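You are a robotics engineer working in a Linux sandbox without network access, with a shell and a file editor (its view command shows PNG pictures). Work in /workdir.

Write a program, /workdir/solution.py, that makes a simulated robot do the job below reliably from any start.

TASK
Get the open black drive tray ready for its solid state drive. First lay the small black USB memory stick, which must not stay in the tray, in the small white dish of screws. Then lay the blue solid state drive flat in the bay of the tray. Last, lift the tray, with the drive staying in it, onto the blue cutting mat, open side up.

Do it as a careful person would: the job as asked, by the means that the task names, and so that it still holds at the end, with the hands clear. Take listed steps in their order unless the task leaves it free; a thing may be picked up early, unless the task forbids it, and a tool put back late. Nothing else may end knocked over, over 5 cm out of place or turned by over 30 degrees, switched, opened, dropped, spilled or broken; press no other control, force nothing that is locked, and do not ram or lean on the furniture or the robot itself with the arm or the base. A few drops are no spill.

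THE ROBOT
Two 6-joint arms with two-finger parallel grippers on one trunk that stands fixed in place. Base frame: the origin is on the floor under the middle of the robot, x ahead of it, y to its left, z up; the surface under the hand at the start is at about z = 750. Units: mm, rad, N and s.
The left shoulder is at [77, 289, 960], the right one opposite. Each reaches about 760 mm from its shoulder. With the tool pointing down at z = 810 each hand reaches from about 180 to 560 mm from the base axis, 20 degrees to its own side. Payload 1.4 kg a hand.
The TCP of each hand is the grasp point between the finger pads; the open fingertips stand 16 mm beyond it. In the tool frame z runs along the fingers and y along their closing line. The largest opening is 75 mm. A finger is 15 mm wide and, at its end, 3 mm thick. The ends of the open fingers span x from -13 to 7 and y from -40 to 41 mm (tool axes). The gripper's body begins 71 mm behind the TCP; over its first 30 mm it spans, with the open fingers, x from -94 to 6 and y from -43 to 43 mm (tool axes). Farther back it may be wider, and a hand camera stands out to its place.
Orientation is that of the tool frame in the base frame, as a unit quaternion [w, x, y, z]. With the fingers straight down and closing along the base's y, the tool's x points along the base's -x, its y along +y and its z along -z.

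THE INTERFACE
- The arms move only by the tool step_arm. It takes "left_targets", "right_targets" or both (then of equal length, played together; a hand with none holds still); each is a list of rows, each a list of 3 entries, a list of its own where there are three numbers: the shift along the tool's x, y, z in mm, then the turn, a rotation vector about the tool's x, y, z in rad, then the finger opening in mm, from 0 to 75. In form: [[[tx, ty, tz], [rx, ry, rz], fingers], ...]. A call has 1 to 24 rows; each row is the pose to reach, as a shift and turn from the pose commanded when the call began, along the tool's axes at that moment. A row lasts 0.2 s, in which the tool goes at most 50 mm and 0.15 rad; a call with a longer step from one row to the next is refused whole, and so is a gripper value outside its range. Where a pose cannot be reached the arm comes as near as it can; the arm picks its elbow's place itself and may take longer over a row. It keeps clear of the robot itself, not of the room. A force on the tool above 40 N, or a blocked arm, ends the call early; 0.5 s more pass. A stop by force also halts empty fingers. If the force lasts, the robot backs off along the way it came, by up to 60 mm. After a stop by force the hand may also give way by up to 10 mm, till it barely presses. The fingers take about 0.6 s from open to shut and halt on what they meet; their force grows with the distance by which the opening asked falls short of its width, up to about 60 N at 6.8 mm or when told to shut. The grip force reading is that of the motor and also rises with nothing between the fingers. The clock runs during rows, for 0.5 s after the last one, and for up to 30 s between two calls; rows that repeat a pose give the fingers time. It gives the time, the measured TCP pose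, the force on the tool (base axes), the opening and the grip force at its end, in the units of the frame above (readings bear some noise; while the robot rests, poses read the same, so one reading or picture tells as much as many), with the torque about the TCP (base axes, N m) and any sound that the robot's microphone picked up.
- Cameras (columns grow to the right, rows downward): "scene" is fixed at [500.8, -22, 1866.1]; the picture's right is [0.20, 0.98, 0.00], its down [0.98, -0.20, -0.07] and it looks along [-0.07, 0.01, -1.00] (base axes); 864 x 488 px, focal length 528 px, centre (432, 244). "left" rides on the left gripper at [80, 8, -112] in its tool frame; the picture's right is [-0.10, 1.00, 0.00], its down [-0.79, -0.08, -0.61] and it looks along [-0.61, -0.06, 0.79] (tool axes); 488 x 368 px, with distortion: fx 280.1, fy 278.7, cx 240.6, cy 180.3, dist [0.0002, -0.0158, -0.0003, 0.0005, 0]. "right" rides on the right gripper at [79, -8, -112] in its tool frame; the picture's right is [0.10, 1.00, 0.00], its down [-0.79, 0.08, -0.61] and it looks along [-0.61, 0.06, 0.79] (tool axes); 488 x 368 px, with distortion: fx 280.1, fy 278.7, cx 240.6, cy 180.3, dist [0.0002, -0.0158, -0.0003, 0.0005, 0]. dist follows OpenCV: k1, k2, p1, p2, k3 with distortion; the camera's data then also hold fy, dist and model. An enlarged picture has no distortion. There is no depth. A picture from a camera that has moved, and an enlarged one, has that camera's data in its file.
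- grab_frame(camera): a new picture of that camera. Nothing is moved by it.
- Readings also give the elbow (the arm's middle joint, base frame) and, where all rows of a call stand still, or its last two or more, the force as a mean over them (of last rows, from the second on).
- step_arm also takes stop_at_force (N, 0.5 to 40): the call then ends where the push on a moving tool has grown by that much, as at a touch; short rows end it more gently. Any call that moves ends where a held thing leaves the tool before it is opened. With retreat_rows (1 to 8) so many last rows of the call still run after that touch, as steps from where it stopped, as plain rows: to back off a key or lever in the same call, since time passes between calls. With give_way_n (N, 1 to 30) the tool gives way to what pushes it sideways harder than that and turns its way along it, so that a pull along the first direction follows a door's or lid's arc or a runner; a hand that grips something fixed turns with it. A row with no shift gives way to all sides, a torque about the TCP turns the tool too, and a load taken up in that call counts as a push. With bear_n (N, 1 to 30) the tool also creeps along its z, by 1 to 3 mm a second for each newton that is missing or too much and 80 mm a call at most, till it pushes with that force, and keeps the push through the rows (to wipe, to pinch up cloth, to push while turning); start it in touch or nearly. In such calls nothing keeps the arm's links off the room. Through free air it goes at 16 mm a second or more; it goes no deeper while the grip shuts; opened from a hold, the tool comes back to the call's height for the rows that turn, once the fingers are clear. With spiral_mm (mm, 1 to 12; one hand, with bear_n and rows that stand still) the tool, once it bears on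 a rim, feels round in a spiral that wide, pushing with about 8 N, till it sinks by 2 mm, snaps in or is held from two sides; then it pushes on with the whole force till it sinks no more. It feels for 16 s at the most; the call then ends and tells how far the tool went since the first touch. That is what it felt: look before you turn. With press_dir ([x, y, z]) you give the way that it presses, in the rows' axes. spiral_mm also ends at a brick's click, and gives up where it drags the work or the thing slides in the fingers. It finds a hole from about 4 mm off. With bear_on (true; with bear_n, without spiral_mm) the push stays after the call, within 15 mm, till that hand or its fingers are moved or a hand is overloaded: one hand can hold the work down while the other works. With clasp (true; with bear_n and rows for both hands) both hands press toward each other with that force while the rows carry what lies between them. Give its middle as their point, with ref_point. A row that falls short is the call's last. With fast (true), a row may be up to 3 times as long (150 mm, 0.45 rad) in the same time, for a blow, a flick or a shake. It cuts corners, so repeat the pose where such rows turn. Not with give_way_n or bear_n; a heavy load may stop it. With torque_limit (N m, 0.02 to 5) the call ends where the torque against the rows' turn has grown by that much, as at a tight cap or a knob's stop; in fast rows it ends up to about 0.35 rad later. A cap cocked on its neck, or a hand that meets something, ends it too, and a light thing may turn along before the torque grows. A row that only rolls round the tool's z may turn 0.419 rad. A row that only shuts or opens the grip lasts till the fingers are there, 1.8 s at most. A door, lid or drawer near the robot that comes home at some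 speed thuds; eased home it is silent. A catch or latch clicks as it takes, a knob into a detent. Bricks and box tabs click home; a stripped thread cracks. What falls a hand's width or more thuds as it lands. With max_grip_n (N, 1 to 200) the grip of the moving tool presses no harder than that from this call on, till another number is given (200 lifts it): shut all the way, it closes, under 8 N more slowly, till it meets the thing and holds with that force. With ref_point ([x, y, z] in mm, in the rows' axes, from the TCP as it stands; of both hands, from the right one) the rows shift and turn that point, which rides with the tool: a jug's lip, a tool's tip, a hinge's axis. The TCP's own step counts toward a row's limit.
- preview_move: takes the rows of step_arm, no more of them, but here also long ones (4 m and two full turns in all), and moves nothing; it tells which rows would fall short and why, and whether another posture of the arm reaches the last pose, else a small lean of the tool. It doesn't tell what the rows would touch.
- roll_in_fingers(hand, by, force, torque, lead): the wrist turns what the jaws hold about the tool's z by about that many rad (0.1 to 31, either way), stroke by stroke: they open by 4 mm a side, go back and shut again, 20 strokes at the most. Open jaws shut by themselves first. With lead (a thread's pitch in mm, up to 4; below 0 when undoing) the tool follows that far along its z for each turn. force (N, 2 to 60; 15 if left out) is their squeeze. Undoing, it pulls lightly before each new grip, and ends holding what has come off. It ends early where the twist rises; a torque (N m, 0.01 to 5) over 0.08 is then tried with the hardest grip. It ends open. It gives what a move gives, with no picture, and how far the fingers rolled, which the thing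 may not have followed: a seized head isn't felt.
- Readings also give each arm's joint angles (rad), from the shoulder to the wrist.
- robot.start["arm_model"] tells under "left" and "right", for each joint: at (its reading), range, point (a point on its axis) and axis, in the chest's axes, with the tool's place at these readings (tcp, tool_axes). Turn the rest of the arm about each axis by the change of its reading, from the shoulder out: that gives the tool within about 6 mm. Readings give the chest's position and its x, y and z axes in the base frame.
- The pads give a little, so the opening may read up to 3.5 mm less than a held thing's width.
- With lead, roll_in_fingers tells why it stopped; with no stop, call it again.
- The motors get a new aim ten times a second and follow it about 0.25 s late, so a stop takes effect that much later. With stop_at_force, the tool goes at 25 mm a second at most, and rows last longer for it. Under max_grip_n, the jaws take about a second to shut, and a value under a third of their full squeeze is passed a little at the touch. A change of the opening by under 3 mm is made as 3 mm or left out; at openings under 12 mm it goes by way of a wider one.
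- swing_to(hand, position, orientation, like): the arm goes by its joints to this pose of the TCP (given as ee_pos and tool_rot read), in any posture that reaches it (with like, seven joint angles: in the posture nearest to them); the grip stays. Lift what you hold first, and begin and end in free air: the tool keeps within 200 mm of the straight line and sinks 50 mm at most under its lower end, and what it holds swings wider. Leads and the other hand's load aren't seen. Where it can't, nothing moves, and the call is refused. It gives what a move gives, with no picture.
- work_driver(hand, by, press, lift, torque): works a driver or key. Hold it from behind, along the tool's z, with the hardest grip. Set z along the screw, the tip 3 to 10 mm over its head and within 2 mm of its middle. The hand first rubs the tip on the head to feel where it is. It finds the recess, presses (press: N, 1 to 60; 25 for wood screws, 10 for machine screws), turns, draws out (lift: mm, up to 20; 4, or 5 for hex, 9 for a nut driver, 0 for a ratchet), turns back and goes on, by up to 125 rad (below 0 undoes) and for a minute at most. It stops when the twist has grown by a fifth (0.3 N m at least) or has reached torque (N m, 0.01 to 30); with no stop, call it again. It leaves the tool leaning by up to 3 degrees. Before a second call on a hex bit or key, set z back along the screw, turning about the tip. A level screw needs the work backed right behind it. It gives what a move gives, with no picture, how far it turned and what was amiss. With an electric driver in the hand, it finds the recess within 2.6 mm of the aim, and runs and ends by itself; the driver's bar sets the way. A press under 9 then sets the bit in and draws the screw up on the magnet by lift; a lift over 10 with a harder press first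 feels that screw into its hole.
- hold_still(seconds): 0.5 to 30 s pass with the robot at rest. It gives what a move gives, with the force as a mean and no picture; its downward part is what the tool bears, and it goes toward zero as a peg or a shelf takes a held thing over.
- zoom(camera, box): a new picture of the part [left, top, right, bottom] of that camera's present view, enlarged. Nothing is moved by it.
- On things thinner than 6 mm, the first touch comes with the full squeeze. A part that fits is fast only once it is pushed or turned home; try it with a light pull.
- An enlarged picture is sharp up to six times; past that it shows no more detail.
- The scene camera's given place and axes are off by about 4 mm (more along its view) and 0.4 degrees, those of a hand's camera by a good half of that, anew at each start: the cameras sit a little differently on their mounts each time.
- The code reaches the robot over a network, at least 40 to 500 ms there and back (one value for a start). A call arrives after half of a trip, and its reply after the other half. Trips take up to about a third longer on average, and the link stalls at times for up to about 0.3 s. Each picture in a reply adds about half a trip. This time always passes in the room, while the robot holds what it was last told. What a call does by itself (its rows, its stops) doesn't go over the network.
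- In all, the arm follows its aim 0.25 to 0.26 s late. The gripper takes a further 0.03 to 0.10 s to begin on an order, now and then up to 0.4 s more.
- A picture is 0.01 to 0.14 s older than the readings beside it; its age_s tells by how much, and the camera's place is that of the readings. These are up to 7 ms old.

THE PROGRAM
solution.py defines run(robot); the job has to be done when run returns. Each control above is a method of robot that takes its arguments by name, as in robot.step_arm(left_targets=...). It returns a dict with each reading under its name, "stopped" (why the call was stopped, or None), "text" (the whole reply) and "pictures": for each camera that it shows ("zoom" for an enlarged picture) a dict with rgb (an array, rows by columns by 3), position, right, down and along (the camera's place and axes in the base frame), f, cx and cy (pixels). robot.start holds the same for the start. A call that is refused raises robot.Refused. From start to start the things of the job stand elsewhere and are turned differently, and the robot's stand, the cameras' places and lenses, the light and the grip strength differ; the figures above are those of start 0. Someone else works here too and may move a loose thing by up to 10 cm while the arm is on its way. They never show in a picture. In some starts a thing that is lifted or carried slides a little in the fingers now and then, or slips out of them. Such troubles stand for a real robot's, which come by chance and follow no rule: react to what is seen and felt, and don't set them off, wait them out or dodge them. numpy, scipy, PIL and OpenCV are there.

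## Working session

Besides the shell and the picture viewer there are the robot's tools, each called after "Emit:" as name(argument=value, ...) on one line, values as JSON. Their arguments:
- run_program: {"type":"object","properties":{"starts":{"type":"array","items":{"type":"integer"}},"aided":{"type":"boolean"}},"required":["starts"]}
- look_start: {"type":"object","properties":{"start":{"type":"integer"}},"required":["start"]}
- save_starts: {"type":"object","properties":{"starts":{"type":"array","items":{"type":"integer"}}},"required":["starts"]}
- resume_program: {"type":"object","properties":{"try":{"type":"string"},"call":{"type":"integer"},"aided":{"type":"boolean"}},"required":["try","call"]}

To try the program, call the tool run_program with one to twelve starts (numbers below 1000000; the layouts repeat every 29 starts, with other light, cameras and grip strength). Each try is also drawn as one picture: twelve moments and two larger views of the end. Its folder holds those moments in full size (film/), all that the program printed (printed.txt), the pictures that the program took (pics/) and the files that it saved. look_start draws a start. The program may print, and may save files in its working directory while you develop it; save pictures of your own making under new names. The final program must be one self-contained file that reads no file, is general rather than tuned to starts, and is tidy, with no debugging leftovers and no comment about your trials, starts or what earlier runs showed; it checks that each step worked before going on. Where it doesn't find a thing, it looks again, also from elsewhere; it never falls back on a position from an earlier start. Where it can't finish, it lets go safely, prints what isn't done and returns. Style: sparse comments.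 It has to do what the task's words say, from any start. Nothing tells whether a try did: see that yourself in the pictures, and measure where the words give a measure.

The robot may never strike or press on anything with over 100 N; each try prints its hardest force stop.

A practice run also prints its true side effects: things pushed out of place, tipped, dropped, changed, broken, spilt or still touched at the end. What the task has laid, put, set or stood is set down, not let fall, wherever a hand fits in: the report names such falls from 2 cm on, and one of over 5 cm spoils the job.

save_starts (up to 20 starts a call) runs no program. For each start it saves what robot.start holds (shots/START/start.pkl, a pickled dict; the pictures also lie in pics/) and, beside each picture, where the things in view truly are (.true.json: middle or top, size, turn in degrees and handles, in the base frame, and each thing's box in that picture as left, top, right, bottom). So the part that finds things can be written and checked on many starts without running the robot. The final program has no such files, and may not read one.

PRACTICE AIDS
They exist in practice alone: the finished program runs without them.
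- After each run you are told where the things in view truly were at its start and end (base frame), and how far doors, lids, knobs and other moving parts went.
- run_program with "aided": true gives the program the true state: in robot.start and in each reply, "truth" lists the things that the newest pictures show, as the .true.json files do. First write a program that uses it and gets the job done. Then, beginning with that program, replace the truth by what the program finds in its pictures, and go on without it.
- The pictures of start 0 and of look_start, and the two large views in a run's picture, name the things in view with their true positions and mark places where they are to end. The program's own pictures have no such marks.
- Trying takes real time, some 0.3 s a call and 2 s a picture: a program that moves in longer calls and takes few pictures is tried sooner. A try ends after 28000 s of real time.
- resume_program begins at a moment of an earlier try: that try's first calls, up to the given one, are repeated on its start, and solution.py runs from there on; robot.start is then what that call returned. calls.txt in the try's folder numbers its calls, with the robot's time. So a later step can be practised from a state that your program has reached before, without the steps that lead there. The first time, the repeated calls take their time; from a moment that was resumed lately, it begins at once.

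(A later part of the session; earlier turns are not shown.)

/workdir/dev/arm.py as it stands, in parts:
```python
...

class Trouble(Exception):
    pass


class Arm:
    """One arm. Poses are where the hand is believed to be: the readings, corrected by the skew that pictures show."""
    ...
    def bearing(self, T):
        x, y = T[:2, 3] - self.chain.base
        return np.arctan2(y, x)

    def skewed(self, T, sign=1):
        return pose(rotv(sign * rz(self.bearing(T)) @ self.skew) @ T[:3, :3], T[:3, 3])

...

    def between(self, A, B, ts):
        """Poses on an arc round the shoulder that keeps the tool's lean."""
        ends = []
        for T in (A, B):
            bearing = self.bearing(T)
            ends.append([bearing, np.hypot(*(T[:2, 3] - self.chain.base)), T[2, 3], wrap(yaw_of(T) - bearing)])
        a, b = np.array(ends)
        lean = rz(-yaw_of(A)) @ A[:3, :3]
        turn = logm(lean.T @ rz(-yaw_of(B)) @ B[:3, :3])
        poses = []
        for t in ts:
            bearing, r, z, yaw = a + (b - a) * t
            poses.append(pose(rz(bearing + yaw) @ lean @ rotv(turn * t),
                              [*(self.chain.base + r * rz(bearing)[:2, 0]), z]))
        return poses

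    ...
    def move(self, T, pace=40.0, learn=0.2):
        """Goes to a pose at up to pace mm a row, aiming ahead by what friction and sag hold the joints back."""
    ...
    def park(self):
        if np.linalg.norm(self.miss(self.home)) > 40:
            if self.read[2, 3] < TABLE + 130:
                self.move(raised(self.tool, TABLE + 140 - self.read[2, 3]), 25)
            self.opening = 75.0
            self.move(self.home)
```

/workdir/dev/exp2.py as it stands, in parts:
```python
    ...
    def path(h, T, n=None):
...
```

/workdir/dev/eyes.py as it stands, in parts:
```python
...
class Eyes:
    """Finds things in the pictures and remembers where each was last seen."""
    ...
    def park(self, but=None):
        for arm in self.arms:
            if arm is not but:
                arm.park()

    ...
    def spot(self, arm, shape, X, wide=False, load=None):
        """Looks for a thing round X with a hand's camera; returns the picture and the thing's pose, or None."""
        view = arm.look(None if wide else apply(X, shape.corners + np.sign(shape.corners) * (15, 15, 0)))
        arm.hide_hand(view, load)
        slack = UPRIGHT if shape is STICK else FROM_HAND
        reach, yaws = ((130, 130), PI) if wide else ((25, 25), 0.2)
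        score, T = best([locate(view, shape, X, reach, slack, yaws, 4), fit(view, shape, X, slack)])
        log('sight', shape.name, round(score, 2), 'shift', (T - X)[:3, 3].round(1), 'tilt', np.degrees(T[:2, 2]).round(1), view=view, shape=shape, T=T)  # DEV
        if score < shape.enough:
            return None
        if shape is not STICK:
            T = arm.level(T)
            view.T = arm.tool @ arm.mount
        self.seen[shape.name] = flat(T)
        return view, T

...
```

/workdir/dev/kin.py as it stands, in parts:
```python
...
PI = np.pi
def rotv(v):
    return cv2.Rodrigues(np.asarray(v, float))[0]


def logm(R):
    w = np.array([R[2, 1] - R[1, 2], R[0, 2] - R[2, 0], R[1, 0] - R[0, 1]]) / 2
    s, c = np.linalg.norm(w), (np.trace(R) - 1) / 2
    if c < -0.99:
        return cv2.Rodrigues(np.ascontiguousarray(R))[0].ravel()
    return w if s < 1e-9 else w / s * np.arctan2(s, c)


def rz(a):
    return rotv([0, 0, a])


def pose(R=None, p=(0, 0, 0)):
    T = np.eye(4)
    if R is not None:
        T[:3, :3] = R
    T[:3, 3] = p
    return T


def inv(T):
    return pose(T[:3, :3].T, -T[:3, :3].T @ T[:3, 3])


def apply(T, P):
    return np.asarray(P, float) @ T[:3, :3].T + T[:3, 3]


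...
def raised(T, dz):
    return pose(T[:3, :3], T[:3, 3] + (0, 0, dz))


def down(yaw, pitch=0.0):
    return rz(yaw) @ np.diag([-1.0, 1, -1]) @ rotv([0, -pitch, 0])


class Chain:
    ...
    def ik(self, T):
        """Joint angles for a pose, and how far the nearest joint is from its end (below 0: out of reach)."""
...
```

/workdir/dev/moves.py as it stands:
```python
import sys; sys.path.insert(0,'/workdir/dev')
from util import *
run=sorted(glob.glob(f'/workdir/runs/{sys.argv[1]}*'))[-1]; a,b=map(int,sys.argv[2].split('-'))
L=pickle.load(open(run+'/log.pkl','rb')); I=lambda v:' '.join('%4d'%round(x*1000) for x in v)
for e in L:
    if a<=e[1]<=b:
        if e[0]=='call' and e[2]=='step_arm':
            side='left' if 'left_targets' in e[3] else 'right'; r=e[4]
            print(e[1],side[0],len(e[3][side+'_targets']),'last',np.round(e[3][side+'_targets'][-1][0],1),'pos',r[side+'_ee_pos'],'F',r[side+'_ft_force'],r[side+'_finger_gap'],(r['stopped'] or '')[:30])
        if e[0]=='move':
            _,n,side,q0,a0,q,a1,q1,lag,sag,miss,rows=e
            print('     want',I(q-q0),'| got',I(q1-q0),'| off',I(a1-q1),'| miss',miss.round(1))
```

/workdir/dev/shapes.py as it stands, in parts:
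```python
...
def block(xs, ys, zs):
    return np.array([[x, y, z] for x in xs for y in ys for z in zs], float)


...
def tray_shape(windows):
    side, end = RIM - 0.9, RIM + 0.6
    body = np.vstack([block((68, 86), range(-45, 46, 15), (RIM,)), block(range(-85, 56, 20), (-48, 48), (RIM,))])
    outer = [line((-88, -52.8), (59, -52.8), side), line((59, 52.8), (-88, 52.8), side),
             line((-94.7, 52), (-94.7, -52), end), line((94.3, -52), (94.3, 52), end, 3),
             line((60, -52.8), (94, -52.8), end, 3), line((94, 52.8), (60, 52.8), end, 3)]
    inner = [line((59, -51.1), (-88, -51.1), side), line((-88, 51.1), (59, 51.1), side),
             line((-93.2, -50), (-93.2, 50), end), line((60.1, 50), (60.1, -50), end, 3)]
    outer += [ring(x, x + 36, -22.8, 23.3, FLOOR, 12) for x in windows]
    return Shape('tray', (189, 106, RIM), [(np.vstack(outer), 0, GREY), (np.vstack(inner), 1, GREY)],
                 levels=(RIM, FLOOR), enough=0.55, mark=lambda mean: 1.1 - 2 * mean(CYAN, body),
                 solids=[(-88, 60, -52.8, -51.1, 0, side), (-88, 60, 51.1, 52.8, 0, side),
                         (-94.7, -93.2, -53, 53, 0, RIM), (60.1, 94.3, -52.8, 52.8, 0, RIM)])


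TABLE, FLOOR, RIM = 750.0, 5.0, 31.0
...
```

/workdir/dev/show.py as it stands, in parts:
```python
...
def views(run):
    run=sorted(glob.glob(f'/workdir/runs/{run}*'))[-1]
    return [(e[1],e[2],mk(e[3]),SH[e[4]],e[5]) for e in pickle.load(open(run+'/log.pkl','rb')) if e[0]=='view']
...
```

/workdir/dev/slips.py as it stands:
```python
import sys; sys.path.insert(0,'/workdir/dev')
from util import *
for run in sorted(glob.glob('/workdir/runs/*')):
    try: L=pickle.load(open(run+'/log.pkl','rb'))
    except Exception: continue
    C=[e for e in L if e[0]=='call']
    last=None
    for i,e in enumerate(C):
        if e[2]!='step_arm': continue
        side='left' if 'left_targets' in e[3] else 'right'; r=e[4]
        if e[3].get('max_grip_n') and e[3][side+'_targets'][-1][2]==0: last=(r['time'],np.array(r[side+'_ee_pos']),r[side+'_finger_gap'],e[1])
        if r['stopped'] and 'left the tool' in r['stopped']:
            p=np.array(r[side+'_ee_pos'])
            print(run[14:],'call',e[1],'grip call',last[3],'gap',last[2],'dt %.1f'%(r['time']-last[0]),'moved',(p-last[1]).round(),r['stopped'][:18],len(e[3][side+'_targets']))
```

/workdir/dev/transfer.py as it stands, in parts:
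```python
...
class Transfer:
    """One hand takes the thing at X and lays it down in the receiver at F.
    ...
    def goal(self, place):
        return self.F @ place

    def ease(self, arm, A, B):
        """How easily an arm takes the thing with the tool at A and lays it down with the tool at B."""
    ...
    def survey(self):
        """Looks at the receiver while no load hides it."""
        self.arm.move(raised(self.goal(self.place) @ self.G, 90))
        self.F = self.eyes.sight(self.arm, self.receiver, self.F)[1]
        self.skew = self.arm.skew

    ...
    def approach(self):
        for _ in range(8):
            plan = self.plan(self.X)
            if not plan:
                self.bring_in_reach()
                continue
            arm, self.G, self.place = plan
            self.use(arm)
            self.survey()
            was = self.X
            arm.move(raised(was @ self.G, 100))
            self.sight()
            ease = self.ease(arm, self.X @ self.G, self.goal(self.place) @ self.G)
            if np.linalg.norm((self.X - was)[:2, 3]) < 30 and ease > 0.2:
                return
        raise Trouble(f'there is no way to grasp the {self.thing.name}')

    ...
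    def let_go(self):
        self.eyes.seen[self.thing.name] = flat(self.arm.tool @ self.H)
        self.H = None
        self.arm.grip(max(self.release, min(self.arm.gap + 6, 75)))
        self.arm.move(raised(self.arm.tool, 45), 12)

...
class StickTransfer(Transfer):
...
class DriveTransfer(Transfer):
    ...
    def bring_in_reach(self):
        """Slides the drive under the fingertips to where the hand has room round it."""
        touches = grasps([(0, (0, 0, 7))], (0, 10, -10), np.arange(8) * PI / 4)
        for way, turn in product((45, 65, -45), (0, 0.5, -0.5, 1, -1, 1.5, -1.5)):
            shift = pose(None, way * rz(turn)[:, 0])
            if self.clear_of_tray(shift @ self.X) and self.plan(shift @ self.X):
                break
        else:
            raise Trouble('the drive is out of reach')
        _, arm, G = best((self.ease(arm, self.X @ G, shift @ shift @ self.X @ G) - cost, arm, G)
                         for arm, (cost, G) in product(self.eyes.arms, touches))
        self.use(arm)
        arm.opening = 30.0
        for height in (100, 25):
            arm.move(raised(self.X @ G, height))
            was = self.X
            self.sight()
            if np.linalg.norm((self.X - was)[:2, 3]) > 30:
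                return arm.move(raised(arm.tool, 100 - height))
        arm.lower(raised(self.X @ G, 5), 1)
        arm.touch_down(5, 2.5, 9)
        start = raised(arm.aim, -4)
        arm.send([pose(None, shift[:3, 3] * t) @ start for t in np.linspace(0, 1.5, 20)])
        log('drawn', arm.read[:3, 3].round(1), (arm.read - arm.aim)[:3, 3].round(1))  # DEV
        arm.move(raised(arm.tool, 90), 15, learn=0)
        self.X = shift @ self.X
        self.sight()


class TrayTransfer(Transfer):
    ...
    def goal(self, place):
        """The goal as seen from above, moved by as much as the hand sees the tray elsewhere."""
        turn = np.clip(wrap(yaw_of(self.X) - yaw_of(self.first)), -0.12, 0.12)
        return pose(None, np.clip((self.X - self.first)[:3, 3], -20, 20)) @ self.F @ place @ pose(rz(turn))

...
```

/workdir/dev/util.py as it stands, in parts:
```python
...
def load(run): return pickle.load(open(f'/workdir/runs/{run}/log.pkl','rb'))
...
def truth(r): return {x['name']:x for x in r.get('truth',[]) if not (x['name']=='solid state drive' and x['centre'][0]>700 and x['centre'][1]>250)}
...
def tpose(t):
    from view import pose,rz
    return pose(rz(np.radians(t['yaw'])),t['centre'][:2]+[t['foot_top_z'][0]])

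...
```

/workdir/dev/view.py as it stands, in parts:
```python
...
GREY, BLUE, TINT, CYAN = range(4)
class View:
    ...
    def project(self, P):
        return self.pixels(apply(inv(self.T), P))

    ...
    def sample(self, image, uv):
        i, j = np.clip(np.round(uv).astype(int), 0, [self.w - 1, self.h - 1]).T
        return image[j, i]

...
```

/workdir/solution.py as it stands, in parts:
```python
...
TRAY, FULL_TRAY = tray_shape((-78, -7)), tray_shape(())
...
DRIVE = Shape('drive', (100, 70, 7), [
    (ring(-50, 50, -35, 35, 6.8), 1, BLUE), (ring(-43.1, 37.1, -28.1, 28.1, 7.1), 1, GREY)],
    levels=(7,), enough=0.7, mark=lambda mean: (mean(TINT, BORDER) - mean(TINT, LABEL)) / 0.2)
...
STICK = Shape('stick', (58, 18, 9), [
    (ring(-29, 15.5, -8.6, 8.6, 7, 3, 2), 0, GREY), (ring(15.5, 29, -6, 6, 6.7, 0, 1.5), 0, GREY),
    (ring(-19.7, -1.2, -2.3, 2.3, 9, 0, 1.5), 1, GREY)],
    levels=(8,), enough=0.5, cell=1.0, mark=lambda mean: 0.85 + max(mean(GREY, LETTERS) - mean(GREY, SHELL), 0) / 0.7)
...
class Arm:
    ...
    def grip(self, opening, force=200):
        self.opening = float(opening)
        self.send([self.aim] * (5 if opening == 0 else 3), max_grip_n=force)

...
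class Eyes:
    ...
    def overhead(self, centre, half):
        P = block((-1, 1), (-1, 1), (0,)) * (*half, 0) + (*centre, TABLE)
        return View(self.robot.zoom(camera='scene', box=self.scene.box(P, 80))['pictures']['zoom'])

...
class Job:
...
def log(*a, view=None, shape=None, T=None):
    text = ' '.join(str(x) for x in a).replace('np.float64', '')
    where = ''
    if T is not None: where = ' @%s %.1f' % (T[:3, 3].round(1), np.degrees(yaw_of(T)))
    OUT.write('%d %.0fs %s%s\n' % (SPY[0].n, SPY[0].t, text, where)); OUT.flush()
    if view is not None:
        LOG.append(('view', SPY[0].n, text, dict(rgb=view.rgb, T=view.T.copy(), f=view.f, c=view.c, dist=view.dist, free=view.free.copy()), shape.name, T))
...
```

```bash
cd /workdir/dev; sed -i "s/if e\[0\]=='call'\]/if isinstance(e[0],str) and e[0]=='call']/" slips.py; python3 slips.py 2>&1 | tail -20; grep -n "^15[0-9] \|^16[0-9] " ../runs/012_start17/dev.txt | cut -c1-150; python3 moves.py 012_start17 152-162 | grep -v want; cat show.py; python3 show.py 012_start17 'close tray|sight tray' 140-165
```

```text
011_start7 call 134 grip call 131 gap 1.2 dt 3.7 moved [ 0. -0. 32.] stopped in row 2 ( 2
012_start11 call 69 grip call 60 gap 69.3 dt 13.8 moved [ -83. -233.   48.] stopped in row 1 ( 6
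012_start17 call 65 grip call 64 gap 69.2 dt 3.1 moved [ 1.  1. 48.] stopped in row 7 ( 7
012_start17 call 85 grip call 84 gap 69.2 dt 3.1 moved [-0. -0. 47.] stopped in row 7 ( 7
012_start17 call 134 grip call 131 gap 1.2 dt 4.8 moved [ 81. -18.  36.] stopped in row 9 ( 15
012_start18 call 68 grip call 64 gap 69.4 dt 10.2 moved [  -5. -331.   46.] stopped in row 12  17
012_start9 call 66 grip call 63 gap 69.5 dt 5.4 moved [ 52. -77.  50.] stopped in row 9 ( 18
012_start9 call 119 grip call 118 gap 1.1 dt 1.7 moved [ 1. -1. 33.] stopped in row 6 ( 6
129:151 218s plan tray right 1.47 pitch 15 at [337.  92. 782.] 39 to [590. -88. 753.] 90 place 90 ease 1.0
130:154 242s sight tray 0.79 shift [-18.4   4.4   9. ] tilt [-1.2 -1.4] @[353.9  58.4 759. ] 43.7
131:159 247s sight tray 0.72 shift [0.  5.4 1.4] tilt [-0.2  0.1] @[351.3  60.9 761.1] 43.5
132:159 247s miss 28 [3.3 5.1 2.5] z 760.9
133:161 249s sight tray 0.86 shift [23.3 22.2 -0. ] tilt [-0.2 -0.2] @[374.4  83.2 760.9] 43.5
134:161 249s miss 28 [33.2 -0.1 -0.7] z 760.8
135:163 251s sight tray 0.88 shift [ 4.  -3.   0.4] tilt [-0.  -0.2] @[378.2  79.9 761.2] 43.3
136:163 251s miss 28 [ 0.3 -4.9 -0.2] z 761.3
137:165 252s sight tray 0.84 shift [-0.1 -0.6  0.6] tilt [0. 0.] @[378.1  79.1 761.9] 43.2
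138:165 252s miss 28 [-0.6  0.2  0.8] z 761.9
139:166 254s lower [-2.1 -0.6 -1.8]
140:167 256s gap 1.2
141:168 258s gap 1.2
142:169 258s in hand 0.87 [-2.1  0.3 -1.8] [ 0.3  3.  -0.2] @[371.6  72.7 782.3] 43.2
152 r 18 last [ 76.2 290.   51. ] pos [431.6, -282.9, 929.2] F [-3.9, -0.3, -0.7] 22.4 
153 r 18 last [161.6 356.4  20.4] pos [340.6, 92.3, 881.3] F [-2.2, -4.0, -0.5] 22.4 
155 r 7 last [37.5 14.7 46.3] pos [315.4, 89.6, 817.6] F [2.7, 4.8, -1.4] 22.4 
156 r 2 last [ 0.1 -0.3 -1.1] pos [315.2, 89.5, 817.7] F [3.9, 4.8, -0.9] 22.4 
157 r 2 last [-1.6  0.8 -0.9] pos [314.4, 88.4, 817.4] F [-0.2, 0.6, -2.2] 22.4 
158 r 2 last [-1.   0.8 -0.3] pos [314.3, 91.2, 818.6] F [2.4, 3.0, -0.3] 22.4 
160 r 2 last [1.5 3.5 7.3] pos [312.1, 96.1, 821.7] F [-1.1, -4.2, 0.4] 22.4 
162 r 4 last [-30.6  -2.9  11.1] pos [336.6, 119.2, 821.8] F [1.9, 1.2, 1.0] 22.4 
import sys; sys.path.insert(0,'/workdir/dev')
from util import *
from arm import *
SH={s.name:s for s in (TRAY,DRIVE,DISH,STICK,fingers(75))}
def mk(d):
    v=View(dict(rgb=d['rgb'],right=d['T'][:3,0],down=d['T'][:3,1],along=d['T'][:3,2],position=d['T'][:3,3],f=d['f'][0],fy=d['f'][1],cx=d['c'][0]+.5,cy=d['c'][1]+.5,dist=d['dist'])); v.free=d['free']; return v
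def views(run):
    run=sorted(glob.glob(f'/workdir/runs/{run}*'))[-1]
    return [(e[1],e[2],mk(e[3]),SH[e[4]],e[5]) for e in pickle.load(open(run+'/log.pkl','rb')) if e[0]=='view']
if __name__=='__main__':
    import re
    ims=[]; a,b=(map(int,sys.argv[3].split('-')) if len(sys.argv)>3 else (0,9999))
    for run in sys.argv[1].split(','):
      for n,text,v,sh,T in views(run):
        if re.search(sys.argv[2],text) and a<=n<=b:
            im=draw(v,sh,T) if 'raw' not in sys.argv else (255*(v.rgb/255)**.8).astype(np.uint8)
            cs,_=cv2.findContours(v.free,cv2.RETR_LIST,cv2.CHAIN_APPROX_SIMPLE); cv2.drawContours(im,cs,-1,(0,160,0),1)
            im=cv2.resize(im,None,fx=400/im.shape[1],fy=400/im.shape[1],interpolation=cv2.INTER_AREA)
            cv2.putText(im,f'{run[-7:]} {n} {text[:26]}',(3,14),0,0.45,(255,255,0),1,cv2.LINE_AA); ims.append(im)
    print(len(ims)); sheet(ims[:20],4,'/workdir/dev/a.png',(400,305))
9
```

View /workdir/dev/a.png

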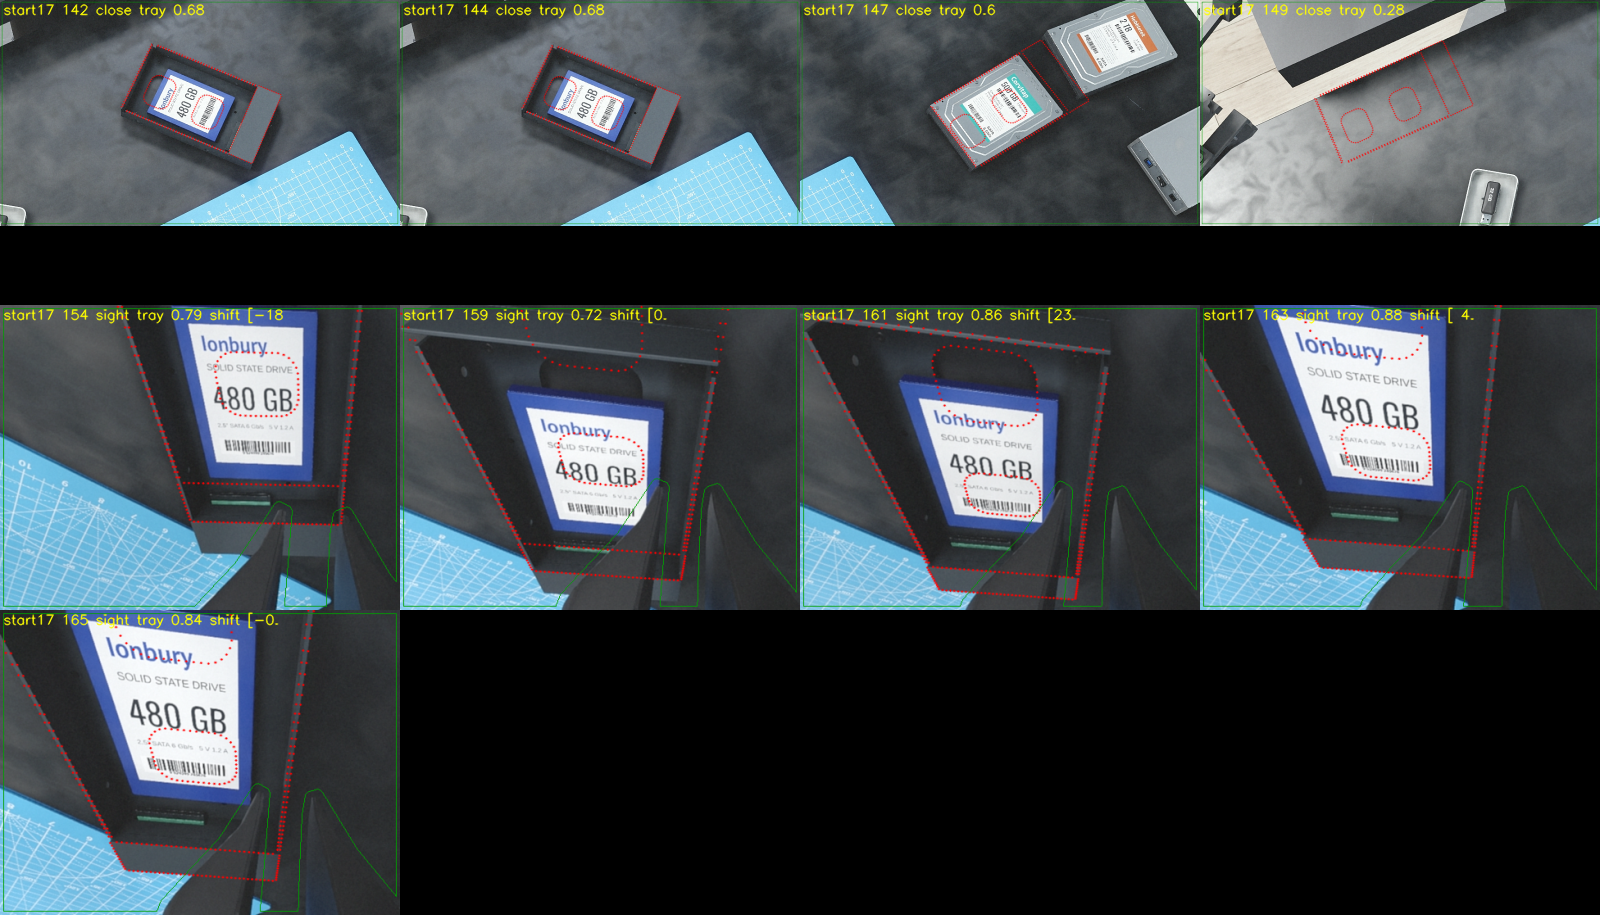

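```bash
cd /workdir/dev; cat > t19.py <<'EOF'
from show import *
import re
band=block(range(-85,56,10),(-48,48),(RIM,))
blk=block((68,86),range(-45,46,15),(RIM,))
rows=[]
for run in sorted(glob.glob('/workdir/runs/01[12]*')):
    for n,text,v,sh,T in views(run[14:]):
        m=re.match(r'(area tray \[.*?\]|close tray|sight tray|again tray) ([\d.]+)',text)
        if not m: continue
        def mean(P):
            uv=v.project(apply(T,P)); f=v.sample(v.free,uv); return float(v.sample(v.layers[GREY],uv)@f)/max(int(f.sum()),1)
        rows.append((m.group(1)[:5],float(m.group(2)),mean(band),mean(blk),run[-7:],n))
for k in ('area ','close','sight','again'):
    g=np.array([r[1:4] for r in rows if r[0]==k and r[1]>0.65])
    print(k,len(g),'band',np.percentile(g[:,1],[0,50,95,100]),'blk',np.percentile(g[:,2],[0,50,100]))
for r in rows:
    if r[1]<=0.65: print(r)
EOF
python3 t19.py; ls ../shots | wc -l
```

```text
area  58 band [3.99 4.16 4.28 4.3 ] blk [4.53 4.71 4.99]
close 16 band [4.01 4.16 4.28 4.32] blk [4.59 4.79 5.  ]
sight 89 band [3.85 4.14 4.3  4.4 ] blk [0.   4.74 5.16]
again 35 band [3.82 3.94 4.05 4.13] blk [0.   4.28 5.09]
('sight', 0.56, 4.31189661440642, 4.696257999965122, 'start17', 18)
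('area ', 0.55, 4.187889862060547, 4.4053448268345425, 'start17', 140)
('area ', 0.0, 5.404449462890625, 5.453923906598773, 'start17', 145)
('area ', 0.55, 4.6847997029622395, 5.276636396135602, 'start17', 146)
('close', 0.6, 5.0414072672526045, 3.9867455618722096, 'start17', 147)
('area ', 0.42, 4.5811818440755205, 4.659170968191964, 'start17', 148)
('close', 0.28, 4.548835754394531, 4.689710344587054, 'start17', 149)
32
```

```bash
cd /workdir/dev; cp -r /workdir/dev/*.py old/ 2>/dev/null; python3 - <<'EOF'
import re
def sub(f,a,b,n=1):
    s=open(f).read(); assert s.count(a)>=1,(f,a); open(f,'w').write(s.replace(a,b) if n==0 else s.replace(a,b,n))
sub('arm.py','''    def between(self, A, B, ts):''','''    def leaned(self, T):
        """The pose, leaned no more than it takes to bring it well within reach."""
        across = rz(self.bearing(T))[:, 1]
        poses = [pose(rotv(lean * across) @ T[:3, :3], T[:3, 3]) for lean in LEANS]
        return max(poses, key=lambda P: min(self.ease(P, self.opening), 0.8))

    def between(self, A, B, ts):''')
sub('arm.py','''class Trouble(Exception):''','''LEANS = (0, -0.1, 0.1, -0.2, 0.2, -0.35, 0.35, -0.5, -0.7)


class Trouble(Exception):''')
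sub('arm.py','self.move(raised(self.tool, TABLE + 140 - self.read[2, 3]), 25)','self.move(self.leaned(raised(self.tool, TABLE + 140 - self.read[2, 3])), 25)')
sub('transfer.py','self.arm.move(raised(self.goal(self.place) @ self.G, 90))','self.arm.move(self.arm.leaned(raised(self.goal(self.place) @ self.G, 90)))')
sub('transfer.py','arm.move(raised(was @ self.G, 100))','arm.move(arm.leaned(raised(was @ self.G, 100)))')
sub('transfer.py','self.arm.move(raised(self.arm.tool, 45), 12)','self.arm.move(raised(self.arm.tool, self.height - 5), 12)')
sub('shapes.py','''    body = np.vstack([block((68, 86), range(-45, 46, 15), (RIM,)), block(range(-85, 56, 20), (-48, 48), (RIM,))])
''','''    plate, walls = block((68, 86), range(-45, 46, 15), (RIM,)), block(range(-85, 56, 20), (-48, 48), (RIM,))
''')
sub('shapes.py','''enough=0.55, mark=lambda mean: 1.1 - 2 * mean(CYAN, body),''','''enough=0.55,
                 mark=lambda mean: min(1.1 - mean(CYAN, plate), (5.1 - mean(GREY, walls)) / 0.5),''')
sub('eyes.py','np.sign(shape.corners) * (15, 15, 0)','np.sign(shape.corners) * (28, 28, 0)')
sub('eyes.py','((25, 25), 0.2)','((36, 36), 0.2)')
EOF
cat > dry.py <<'EOF'
import sys,time; sys.path.insert(0,'/workdir/dev')
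from util import *
import transfer, eyes as EY, arm as AR, collections
from transfer import *
for m in (transfer,EY,AR): m.log=lambda *a,**k:None
class S: n=0
AR.LOG=[]; AR.SPY=[S]
class R: pass
worst=[]
def send(self,aims,**o):
    import traceback
    who='/'.join(f.name for f in traceback.extract_stack()[1:-2])
    room=min(self.chain.ik(T)[1] for T in aims); ease=min(self.ease(self.skewed(T),self.opening) for T in aims); z=min(T[2,3] for T in aims)
    st=[inv(a)@b for a,b in zip([self.aim]+aims,aims)]
    big=max(max(np.linalg.norm(D[:3,3])/50,np.linalg.norm(logm(D[:3,:3]))/.15) for D in st)
    if room<0.04 or ease<0.1 or big>0.97: print('   ',CUR,who,self.side,'room %.2f ease %.2f big %.2f'%(room,ease,big),aims[-1][:3,3].round())
    self.aim=self.read=aims[-1]
Arm.send=send; Arm.FRICTION=Arm.FRICTION*0
Arm.touch_down=lambda *a:None
def cal(self,b):
    toward=self.bearing(b); T = pose(down(toward, 0.45), (*b[:2, 3], TABLE + 130) - 190 * rz(toward)[:, 0])
    while self.ease(T) < 1 and T[0, 3] > 350: T[:3, 3] -= 10 * rz(toward)[:, 0]
    self.move(T); self.calibrated=True
Arm.calibrate=cal
Eyes.sight=lambda self,arm,shape,X,load=None:(None,X)
Transfer.watch_load=Transfer.check_grip=lambda self:None
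Transfer.aim=lambda self,h: raised(self.goal(self.place),h)@inv(self.H)
rng=np.random.default_rng(int(sys.argv[1]))
for i in (map(int,sys.argv[2:]) if sys.argv[2:] else range(29)):
    s=pickle.load(open(f'/workdir/shots/{i}/start.pkl','rb')); t=truth({'truth':json.load(open(f'/workdir/shots/{i}/pics/000_scene.true.json'))['things']})
    r=R(); r.start=s; arms=[Arm(r,'left'),Arm(r,'right')]; e=Eyes(r,arms)
    tray,drive,dish=[tpose(t[n]) for n in('enclosure tray','solid state drive','screw dish')]
    if int(sys.argv[1]):
        for T in (tray,dish,drive): T[:2,3]+=rng.normal(size=2)*8
        a=rng.uniform(0,7); drive[:2,3]+=rng.uniform(0,100)*np.array([np.cos(a),np.sin(a)])
    m=np.array(t['blue cutting mat']['top']); e.mat=lambda:(pose(None,(m[0],m[1],753)),np.array([150,225]))
    stick=tray@pose(rz(PI/2),(-20,0,5)); CUR=(i,'park'); e.park()
    for T in (StickTransfer(e,stick,dish),DriveTransfer(e,drive,tray),TrayTransfer(e,tray)):
        CUR=(i,T.thing.name)
        try: T.run()
        except Trouble as x: print('   ',CUR,x,T.X[:2,3].round())
        e.park()
EOF
(python3 dry.py 0 > d0.txt & python3 dry.py 1 > d1.txt & python3 dry.py 2 > d2.txt & python3 dry.py 3 >d3.txt; wait); nproc; for k in 0 1 2 3; do echo $k; cat d$k.txt | cut -c1-150| head -30; done
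```

```text
2
0
    (28, 'park') park/park left room 0.03 ease 0.12 big 0.74 [230. 500. 980.]
1
    (21, 'drive') run/approach/bring_in_reach left room 0.22 ease -0.04 big 0.67 [169. 213. 873.]
    (21, 'drive') run/approach/bring_in_reach left room 0.48 ease -0.39 big 0.72 [169. 213. 798.]
    (21, 'drive') run/approach/bring_in_reach/lower left room 0.45 ease -0.18 big 0.14 [169. 213. 778.]
    (21, 'drive') run/approach left room 0.45 ease 0.02 big 0.08 [237. 213. 774.]
    (22, 'drive') run/approach/bring_in_reach left room 0.47 ease -1.59 big 0.76 [189. 245. 874.]
    (22, 'drive') run/approach/bring_in_reach left room 0.25 ease -1.59 big 0.72 [189. 245. 799.]
    (22, 'drive') run/approach/bring_in_reach/lower left room 0.21 ease -1.59 big 0.14 [189. 245. 779.]
    (22, 'drive') run/approach left room 0.20 ease -1.59 big 0.08 [257. 245. 775.]
    (22, 'drive') run/approach/bring_in_reach left room 0.45 ease -0.23 big 0.27 [257. 245. 865.]
    (28, 'park') park/park left room 0.03 ease 0.12 big 0.74 [230. 500. 980.]
2
    (25, 'drive') run/approach/bring_in_reach left room 0.53 ease -0.37 big 0.70 [190. 296. 873.]
    (25, 'drive') run/approach/bring_in_reach left room 0.47 ease -0.37 big 0.72 [190. 296. 798.]
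    (25, 'drive') run/approach/bring_in_reach/lower left room 0.45 ease -0.37 big 0.14 [190. 296. 778.]
    (25, 'drive') run/approach left room 0.44 ease -0.37 big 0.10 [288. 296. 774.]
    (28, 'park') park/park left room 0.03 ease 0.12 big 0.74 [230. 500. 980.]
3
    (28, 'park') park/park left room 0.03 ease 0.12 big 0.74 [230. 500. 980.]
```

```bash
cd /workdir/dev; sed -i 's/touches = grasps(\[(0, (0, 0, 7))\], (0, 10, -10), /touches = grasps([(0, (0, 0, 7))], (0, 10, -10, 22, -22), /' transfer.py
cat > hook.py <<'EOF'
_send, _carry = Arm.send, Transfer.carry
HOOK = dict(on=None, done=set())
def _outside(P):
    d = np.abs(P[:2]) - (94.5, 53)
    return np.linalg.norm(np.maximum(d, 0)) + min(d.max(), 0)
def carry(self):
    HOOK['on'] = self if self.thing.name in DROP and self.thing.name not in HOOK['done'] else None
    try: _carry(self)
    finally: HOOK['on'] = None
def send(self, aims, **o):
    t = HOOK['on']
    if t:
        rng = np.random.default_rng(int(abs(self.robot.start['left_ee_pos'][0]) * 1000 + abs(self.robot.start['right_ee_pos'][1]) * 77) + len(t.thing.name))
        lo, hi = DROP[t.thing.name]; d = rng.uniform(lo, hi)
        tray = t.eyes.seen['tray']
        if t.thing is STICK and hi > 200: tray, d = t.F, d - 200
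        ds = [_outside((inv(tray) @ T @ t.H)[:3, 3]) for T in aims]
        if t.thing is STICK and hi > 200: ds = [np.linalg.norm((inv(tray) @ T @ t.H)[:2, 3]) for T in aims]
        hit = [k for k, x in enumerate(ds) if (x < d if t.thing is DRIVE or hi > 200 else x > d)]
        if hit and np.linalg.norm((aims[-1] - aims[0])[:2, 3]) > 20:
            k = hit[0]; HOOK['done'].add(t.thing.name); HOOK['on'] = None
            log('DROP', t.thing.name, round(d), 'at', round(ds[k]))
            _send(self, aims[:k + 1])
            self.grip(75 if t.thing is DRIVE else 40); self.grip(0)
            raise Trouble('dropped on purpose')
    _send(self, aims, **o)
Arm.send, Transfer.carry = send, carry
EOF
cat > build.py <<'EOF'
import sys,re
main=sys.argv[1]; dev='dev' in sys.argv[2:]; drop=[a for a in sys.argv[2:] if a.startswith('{')]
out=[]
for f in ['kin','view','shapes','track','arm']+(['eyes','transfer'] if main=='job' else [])+[main]+(['devlog'] if dev else [])+(['hook'] if drop else []):
    s=open(f'/workdir/dev/{f}.py').read()
    s=re.sub(r'(?m)^from \w+ import \*\n','',s)
    if not dev: s=re.sub(r'(?m)^.*# DEV\n','',s)
    out.append(s.strip('\n'))
if drop: out.append('DROP = '+drop[0])
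if 'stop' in sys.argv: out.append('''_round = Job.clear_hands
def clear_hands(self):
    _round(self)
    if HOOK['done'] == set(DROP):
        t = self.eyes.seen['tray']; v = self.eyes.overhead(t[:2, 3], (150, 150)); log('after', view=v, shape=TRAY, T=t); raise SystemExit
Job.clear_hands = clear_hands
_run2 = run
def run(robot):
    try: _run2(robot)
    except SystemExit: pass''')
open('/workdir/solution.py','w').write('\n\n\n'.join(out)+'\n')
EOF
python3 build.py job dev "{'drive':(-35,45)}" stop; python3 -c "import ast;ast.parse(open('/workdir/solution.py').read())"
```

```text
(no output)
```

Emit:
run_program(starts=[19,20,21,22,23,24,25,26], aided=true)

```text
start 19: the program ran to its end; ended at 149 s after 82 calls; force stops 0; side effects: ssd doesn't lie flat; solid state drive was let fall 2 cm into its place; picture: runs/013_start19/film.png
truly, at the start (base frame, mm): usb stick middle [292.0, 6.0, 759.0], turned -172.0 degrees; white screw dish top [375.0, -212.0, 751.0], turned -109.0 degrees; solid state drive middle [387.0, 230.0, 753.0], turned 17.0 degrees; black enclosure tray bay top [291.0, 10.0, 755.0], turned 98.0 degrees; enclosure tray middle [289.0, 26.0, 766.0], turned 98.0 degrees; blue cutting mat top [650.0, 0.0, 753.0], turned -90.0 degrees; black enclosure power switch middle [268.0, 118.0, 767.0], turned to -12.0 degrees (shut -12.0, open 12.0); drive screw middle [376.0, -184.0, 754.0], turned 0.0 degrees; drive screw middle [369.0, -203.0, 755.0], turned -71.0 degrees; drive screw middle [392.0, -190.0, 755.0], turned -82.0 degrees; screw dish middle [375.0, -212.0, 756.0], turned -109.0 degrees; drive screw middle [365.0, -222.0, 754.0], turned 146.0 degrees; drive screw middle [381.0, -223.0, 754.0], turned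 104.0 degrees; drive screw middle [360.0, -235.0, 754.0], turned 28.0 degrees; drive screw middle [374.0, -238.0, 755.0], turned -21.0 degrees; hard drive middle [535.0, 425.0, 763.0], turned -86.0 degrees
truly, at the end (base frame, mm): usb stick middle [372.0, -218.0, 761.0], turned -109.0 degrees; white screw dish top [375.0, -212.0, 751.0], turned -109.0 degrees; solid state drive middle [353.0, 77.0, 777.0], turned -45.0 degrees; black enclosure tray bay top [291.0, 10.0, 755.0], turned 98.0 degrees; enclosure tray middle [289.0, 26.0, 766.0], turned 98.0 degrees; blue cutting mat top [650.0, 0.0, 753.0], turned -90.0 degrees; hard drive middle [535.0, 425.0, 763.0], turned -86.0 degrees; hard drive middle [525.0, 620.0, 763.0], turned -95.0 degrees; square usb plug middle [546.0, -481.0, 756.0], turned 160.0 degrees; drive screw middle [382.0, -223.0, 754.0], turned 101.0 degrees; screw dish middle [375.0, -212.0, 756.0], turned -109.0 degrees; screwdriver middle [574.0, -348.0, 757.0], turned -153.0 degrees; drive screw middle [375.0, -184.0, 754.0], turned 14.0 degrees; drive screw middle [392.0, -190.0, 755.0], turned -82.0 degrees
truly, parts that move: black enclosure power switch turns from -12 (shut) to 12 (open) degrees: -12 at the start, -12 to -12 on the way, -12 at the end; grey enclosure power switch turns from -12 (shut) to 12 (open) degrees: -12 at the start, -12 to -12 on the way, -12 at the end
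dropped on purpose

start 20: the program ran to its end; ended at 136 s after 87 calls; force stops 0; side effects: ssd doesn't lie flat; picture: runs/013_start20/film.png
truly, at the start (base frame, mm): usb stick middle [288.0, -47.0, 759.0], turned -147.0 degrees; white screw dish top [423.0, -254.0, 751.0], turned 101.0 degrees; solid state drive middle [417.0, 194.0, 753.0], turned 56.0 degrees; black enclosure tray bay top [286.0, -44.0, 755.0], turned 123.0 degrees; enclosure tray middle [277.0, -30.0, 766.0], turned 123.0 degrees; blue cutting mat top [650.0, -50.0, 753.0], turned -90.0 degrees; drive screw middle [424.0, -227.0, 754.0], turned -123.0 degrees; screw dish middle [423.0, -254.0, 756.0], turned 101.0 degrees; hard drive middle [535.0, 375.0, 763.0], turned -86.0 degrees; cutting mat middle [649.0, -49.0, 751.0], turned -90.0 degrees; screwdriver middle [574.0, -398.0, 757.0], turned -153.0 degrees
truly, at the end (base frame, mm): usb stick middle [423.0, -256.0, 762.0], turned -79.0 degrees; white screw dish top [423.0, -254.0, 751.0], turned 101.0 degrees; solid state drive middle [301.0, -20.0, 772.0], turned 123.0 degrees; black enclosure tray bay top [286.0, -44.0, 755.0], turned 123.0 degrees; enclosure tray middle [277.0, -30.0, 766.0], turned 123.0 degrees; blue cutting mat top [650.0, -50.0, 753.0], turned -90.0 degrees; drive screw middle [419.0, -282.0, 755.0], turned 128.0 degrees; drive screw middle [436.0, -279.0, 754.0], turned -150.0 degrees; screw dish middle [423.0, -254.0, 756.0], turned 101.0 degrees; hard drive middle [535.0, 375.0, 763.0], turned -86.0 degrees; square usb plug middle [546.0, -531.0, 756.0], turned 160.0 degrees; drive screw middle [411.0, -232.0, 755.0], turned -171.0 degrees; screwdriver middle [574.0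, -398.0, 757.0], turned -153.0 degrees; drive screw middle [424.0, -227.0, 754.0], turned -123.0 degrees
truly, parts that move: black enclosure power switch turns from -12 (shut) to 12 (open) degrees: -12 at the start, -12 to -12 on the way, -12 at the end; screw box lid turns from 0 (shut) to 150 (open) degrees: -0 at the start, -0 to -0 on the way, -0 at the end; grey enclosure power switch turns from -12 (shut) to 12 (open) degrees: -12 at the start, -12 to -12 on the way, -12 at the end
dropped on purpose

start 21: the program ran to its end; ended at 137 s after 66 calls; force stops 0; side effects: none; picture: runs/013_start21/film.png
truly, at the start (base frame, mm): usb stick middle [352.0, 68.0, 759.0], turned -41.0 degrees; white screw dish top [286.0, -154.0, 751.0], turned -164.0 degrees; solid state drive middle [260.0, 241.0, 753.0], turned 138.0 degrees; black enclosure tray bay top [350.0, 65.0, 755.0], turned -131.0 degrees; enclosure tray middle [339.0, 53.0, 766.0], turned -131.0 degrees; blue cutting mat top [650.0, 0.0, 753.0], turned -90.0 degrees; drive screw middle [309.0, -139.0, 754.0], turned -55.0 degrees; black enclosure power switch middle [283.0, -24.0, 767.0], turned to -12.0 degrees (shut -12.0, open 12.0); drive screw middle [290.0, -144.0, 755.0], turned -126.0 degrees; drive screw middle [314.0, -155.0, 755.0], turned -137.0 degrees; drive screw middle [293.0, -157.0, 754.0], turned 38.0 degrees; screw dish middle [286.0, -154.0, 756.0], turned -164.0 degrees; drive screw middle [272.0, -152.0, 754.0], turned 91.0 degrees; drive screw middle [281.0, -165.0, 754.0], turned 49.0 degrees; drive screw middle [259.0, -155.0, 754.0], turned -28.0 degrees; drive screw middle [265.0, -168.0, 755.0], turned -76.0 degrees
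truly, at the end (base frame, mm): usb stick middle [285.0, -155.0, 762.0], turned 16.0 degrees; white screw dish top [286.0, -154.0, 751.0], turned -164.0 degrees; solid state drive middle [337.0, 118.0, 784.0], turned 71.0 degrees; black enclosure tray bay top [350.0, 65.0, 755.0], turned -131.0 degrees; enclosure tray middle [339.0, 53.0, 766.0], turned -131.0 degrees; blue cutting mat top [650.0, 0.0, 753.0], turned -90.0 degrees; hard drive middle [535.0, 425.0, 763.0], turned -86.0 degrees; hard drive middle [525.0, 620.0, 763.0], turned -95.0 degrees; square usb plug middle [546.0, -481.0, 756.0], turned 160.0 degrees; screwdriver middle [574.0, -348.0, 757.0], turned -153.0 degrees; screw dish middle [286.0, -154.0, 756.0], turned -164.0 degrees; drive screw middle [309.0, -139.0, 754.0], turned -55.0 degrees
truly, parts that move: black enclosure power switch turns from -12 (shut) to 12 (open) degrees: -12 at the start, -12 to -12 on the way, -12 at the end; grey enclosure power switch turns from -12 (shut) to 12 (open) degrees: -12 at the start, -12 to -12 on the way, -12 at the end
the left arm stopped short: stopped in row 12 (left hand): the held thing left the tool; the commanded pose is now the measured one

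start 22: the program ran to its end; ended at 153 s after 72 calls; force stops 0; side effects: ssd doesn't lie flat; picture: runs/013_start22/film.png
truly, at the start (base frame, mm): usb stick middle [390.0, -29.0, 759.0], turned -34.0 degrees; white screw dish top [335.0, -323.0, 751.0], turned 34.0 degrees; solid state drive middle [240.0, 159.0, 753.0], turned 98.0 degrees; black enclosure tray bay top [388.0, -33.0, 755.0], turned -124.0 degrees; enclosure tray middle [379.0, -46.0, 766.0], turned -124.0 degrees; blue cutting mat top [650.0, -50.0, 753.0], turned -90.0 degrees; black enclosure power switch middle [333.0, -129.0, 767.0], turned to -12.0 degrees (shut -12.0, open 12.0); drive screw middle [308.0, -331.0, 755.0], turned 61.0 degrees; screw dish middle [335.0, -323.0, 756.0], turned 34.0 degrees; drive screw middle [334.0, -333.0, 755.0], turned 72.0 degrees; drive screw middle [318.0, -345.0, 754.0], turned 143.0 degrees; cutting mat middle [649.0, -49.0, 751.0], turned -90.0 degrees; hard drive middle [535.0, 375.0, 763.0], turned -86.0 degrees; screwdriver middle [574.0, -398.0, 757.0], turned -153.0 degrees
truly, at the end (base frame, mm): usb stick middle [336.0, -322.0, 762.0], turned 32.0 degrees; white screw dish top [335.0, -323.0, 751.0], turned 34.0 degrees; solid state drive middle [371.0, 1.0, 774.0], turned 57.0 degrees; black enclosure tray bay top [388.0, -33.0, 755.0], turned -124.0 degrees; enclosure tray middle [379.0, -46.0, 766.0], turned -124.0 degrees; blue cutting mat top [650.0, -50.0, 753.0], turned -90.0 degrees; screw dish middle [335.0, -323.0, 756.0], turned 34.0 degrees; square usb plug middle [546.0, -531.0, 756.0], turned 160.0 degrees; hard drive middle [535.0, 375.0, 763.0], turned -86.0 degrees; screwdriver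 middle [574.0, -398.0, 757.0], turned -153.0 degrees; black enclosure power switch middle [333.0, -129.0, 767.0], turned to -12.0 degrees (shut -12.0, open 12.0)
truly, parts that move: black enclosure power switch turns from -12 (shut) to 12 (open) degrees: -12 at the start, -12 to -12 on the way, -12 at the end; screw box lid turns from 0 (shut) to 150 (open) degrees: -0 at the start, -0 to -0 on the way, -0 at the end
dropped on purpose

start 23: the program ran to its end; ended at 56 s after 35 calls; force stops 0; side effects: ssd doesn't lie flat; picture: runs/013_start23/film.png
truly, at the start (base frame, mm): usb stick middle [309.0, -38.0, 759.0], turned 60.0 degrees; white screw dish top [246.0, -306.0, 751.0], turned -158.0 degrees; solid state drive middle [256.0, 218.0, 753.0], turned -25.0 degrees; black enclosure tray bay top [312.0, -40.0, 755.0], turned -30.0 degrees; enclosure tray middle [326.0, -48.0, 766.0], turned -30.0 degrees; blue cutting mat top [650.0, -100.0, 753.0], turned -90.0 degrees; drive screw middle [274.0, -304.0, 755.0], turned -131.0 degrees; screw dish middle [246.0, -306.0, 756.0], turned -158.0 degrees; hard drive middle [535.0, 325.0, 763.0], turned -86.0 degrees; screwdriver middle [574.0, -448.0, 757.0], turned -153.0 degrees; cutting mat middle [649.0, -99.0, 751.0], turned -90.0 degrees
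truly, at the end (base frame, mm): usb stick middle [309.0, -38.0, 759.0], turned 60.0 degrees; white screw dish top [246.0, -306.0, 751.0], turned -158.0 degrees; solid state drive middle [314.0, -5.0, 777.0], turned -22.0 degrees; black enclosure tray bay top [312.0, -40.0, 755.0], turned -30.0 degrees; enclosure tray middle [326.0, -48.0, 766.0], turned -30.0 degrees; blue cutting mat top [650.0, -100.0, 753.0], turned -90.0 degrees; screw dish middle [246.0, -306.0, 756.0], turned -158.0 degrees; screwdriver middle [574.0, -448.0, 757.0], turned -153.0 degrees; square usb plug middle [546.0, -581.0, 756.0], turned 160.0 degrees; hard drive middle [535.0, 325.0, 763.0], turned -86.0 degrees
dropped on purpose

start 24: the program ran to its end; ended at 116 s after 73 calls; force stops 0; side effects: none; picture: runs/013_start24/film.png
truly, at the start (base frame, mm): usb stick middle [294.0, 74.0, 759.0], turned 24.0 degrees; white screw dish top [430.0, -215.0, 751.0], turned -56.0 degrees; solid state drive middle [460.0, 240.0, 753.0], turned 109.0 degrees; black enclosure tray bay top [295.0, 71.0, 755.0], turned -66.0 degrees; enclosure tray middle [302.0, 56.0, 766.0], turned -66.0 degrees; blue cutting mat top [700.0, 0.0, 753.0], turned -90.0 degrees; screw dish middle [430.0, -215.0, 756.0], turned -56.0 degrees
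truly, at the end (base frame, mm): usb stick middle [429.0, -213.0, 762.0], turned -58.0 degrees; white screw dish top [430.0, -215.0, 751.0], turned -57.0 degrees; solid state drive middle [376.0, 109.0, 753.0], turned 115.0 degrees; black enclosure tray bay top [295.0, 71.0, 755.0], turned -66.0 degrees; enclosure tray middle [302.0, 56.0, 766.0], turned -66.0 degrees; blue cutting mat top [700.0, 0.0, 753.0], turned -90.0 degrees; screw dish middle [430.0, -215.0, 756.0], turned -57.0 degrees; hard drive middle [585.0, 425.0, 763.0], turned -86.0 degrees; drive screw middle [423.0, -188.0, 755.0], turned -29.0 degrees; hard drive middle [575.0, 620.0, 763.0], turned -95.0 degrees; square usb plug middle [596.0, -481.0, 756.0], turned 160.0 degrees; screwdriver middle [624.0, -348.0, 757.0], turned -153.0 degrees
truly, parts that move: screw box lid turns from 0 (shut) to 150 (open) degrees: -0 at the start, -0 to -0 on the way, -0 at the end; black enclosure power switch turns from -12 (shut) to 12 (open) degrees: -12 at the start, -12 to -12 on the way, -12 at the end
dropped on purpose

start 25: the program ran to its end; ended at 123 s after 79 calls; force stops 0; side effects: ssd doesn't lie flat; picture: runs/013_start25/film.png
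truly, at the start (base frame, mm): usb stick middle [415.0, -56.0, 759.0], turned -2.0 degrees; white screw dish top [294.0, -277.0, 751.0], turned 86.0 degrees; solid state drive middle [234.0, 197.0, 753.0], turned 60.0 degrees; black enclosure tray bay top [415.0, -60.0, 755.0], turned -92.0 degrees; enclosure tray middle [414.0, -76.0, 766.0], turned -92.0 degrees; blue cutting mat top [650.0, -50.0, 753.0], turned -90.0 degrees; drive screw middle [302.0, -284.0, 755.0], turned 124.0 degrees; drive screw middle [301.0, -265.0, 754.0], turned -19.0 degrees; drive screw middle [300.0, -304.0, 754.0], turned -165.0 degrees; drive screw middle [302.0, -251.0, 754.0], turned -138.0 degrees; screw dish middle [294.0, -277.0, 756.0], turned 86.0 degrees; drive screw middle [288.0, -283.0, 754.0], turned -72.0 degrees; drive screw middle [285.0, -269.0, 754.0], turned -61.0 degrees; drive screw middle [288.0, -252.0, 755.0], turned 174.0 degrees; black enclosure power switch middle [419.0, -171.0, 767.0], turned to -12.0 degrees (shut -12.0, open 12.0); screwdriver middle [574.0, -398.0, 757.0], turned -153.0 degrees
truly, at the end (base frame, mm): usb stick middle [293.0, -278.0, 762.0], turned 85.0 degrees; white screw dish top [294.0, -277.0, 751.0], turned 86.0 degrees; solid state drive middle [389.0, 56.0, 772.0], turned 78.0 degrees; black enclosure tray bay top [415.0, -60.0, 755.0], turned -92.0 degrees; enclosure tray middle [414.0, -76.0, 766.0], turned -92.0 degrees; blue cutting mat top [650.0, -50.0, 753.0], turned -90.0 degrees; screw dish middle [294.0, -277.0, 756.0], turned 86.0 degrees; square usb plug middle [546.0, -531.0, 756.0], turned 160.0 degrees; screwdriver middle [574.0, -398.0, 757.0], turned -153.0 degrees
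truly, parts that move: black enclosure power switch turns from -12 (shut) to 12 (open) degrees: -12 at the start, -12 to -12 on the way, -12 at the end
dropped on purpose

start 26: the program ran to its end; ended at 109 s after 73 calls; force stops 0; side effects: none; picture: runs/013_start26/film.png
truly, at the start (base frame, mm): usb stick middle [330.0, -31.0, 759.0], turned 43.0 degrees; white screw dish top [383.0, -233.0, 751.0], turned -25.0 degrees; solid state drive middle [244.0, 137.0, 753.0], turned -151.0 degrees; black enclosure tray bay top [333.0, -33.0, 755.0], turned -47.0 degrees; enclosure tray middle [344.0, -45.0, 766.0], turned -47.0 degrees; blue cutting mat top [650.0, -100.0, 753.0], turned -90.0 degrees; screw dish middle [383.0, -233.0, 756.0], turned -25.0 degrees; hard drive middle [535.0, 325.0, 763.0], turned -86.0 degrees; screwdriver middle [574.0, -448.0, 757.0], turned -153.0 degrees; cutting mat middle [649.0, -99.0, 751.0], turned -90.0 degrees
truly, at the end (base frame, mm): usb stick middle [382.0, -233.0, 762.0], turned -26.0 degrees; white screw dish top [383.0, -233.0, 751.0], turned -25.0 degrees; solid state drive middle [307.0, 39.0, 785.0], turned 162.0 degrees; black enclosure tray bay top [333.0, -33.0, 755.0], turned -47.0 degrees; enclosure tray middle [344.0, -45.0, 766.0], turned -47.0 degrees; blue cutting mat top [650.0, -100.0, 753.0], turned -90.0 degrees; hard drive middle [525.0, 520.0, 763.0], turned -95.0 degrees; screw dish middle [383.0, -233.0, 756.0], turned -25.0 degrees; drive screw middle [363.0, -214.0, 755.0], turned 2.0 degrees; drive screw middle [408.0, -237.0, 755.0], turned 63.0 degrees; screwdriver middle [574.0, -448.0, 757.0], turned -153.0 degrees; square usb plug middle [546.0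, -581.0, 756.0], turned 160.0 degrees; hard drive middle [535.0, 325.0, 763.0], turned -86.0 degrees; plastic backing card middle [520.0, 685.0, 750.0], turned 0.0 degrees
truly, parts that move: grey enclosure power switch turns from -12 (shut) to 12 (open) degrees: -12 at the start, -12 to -12 on the way, -12 at the end
dropped on purpose
```

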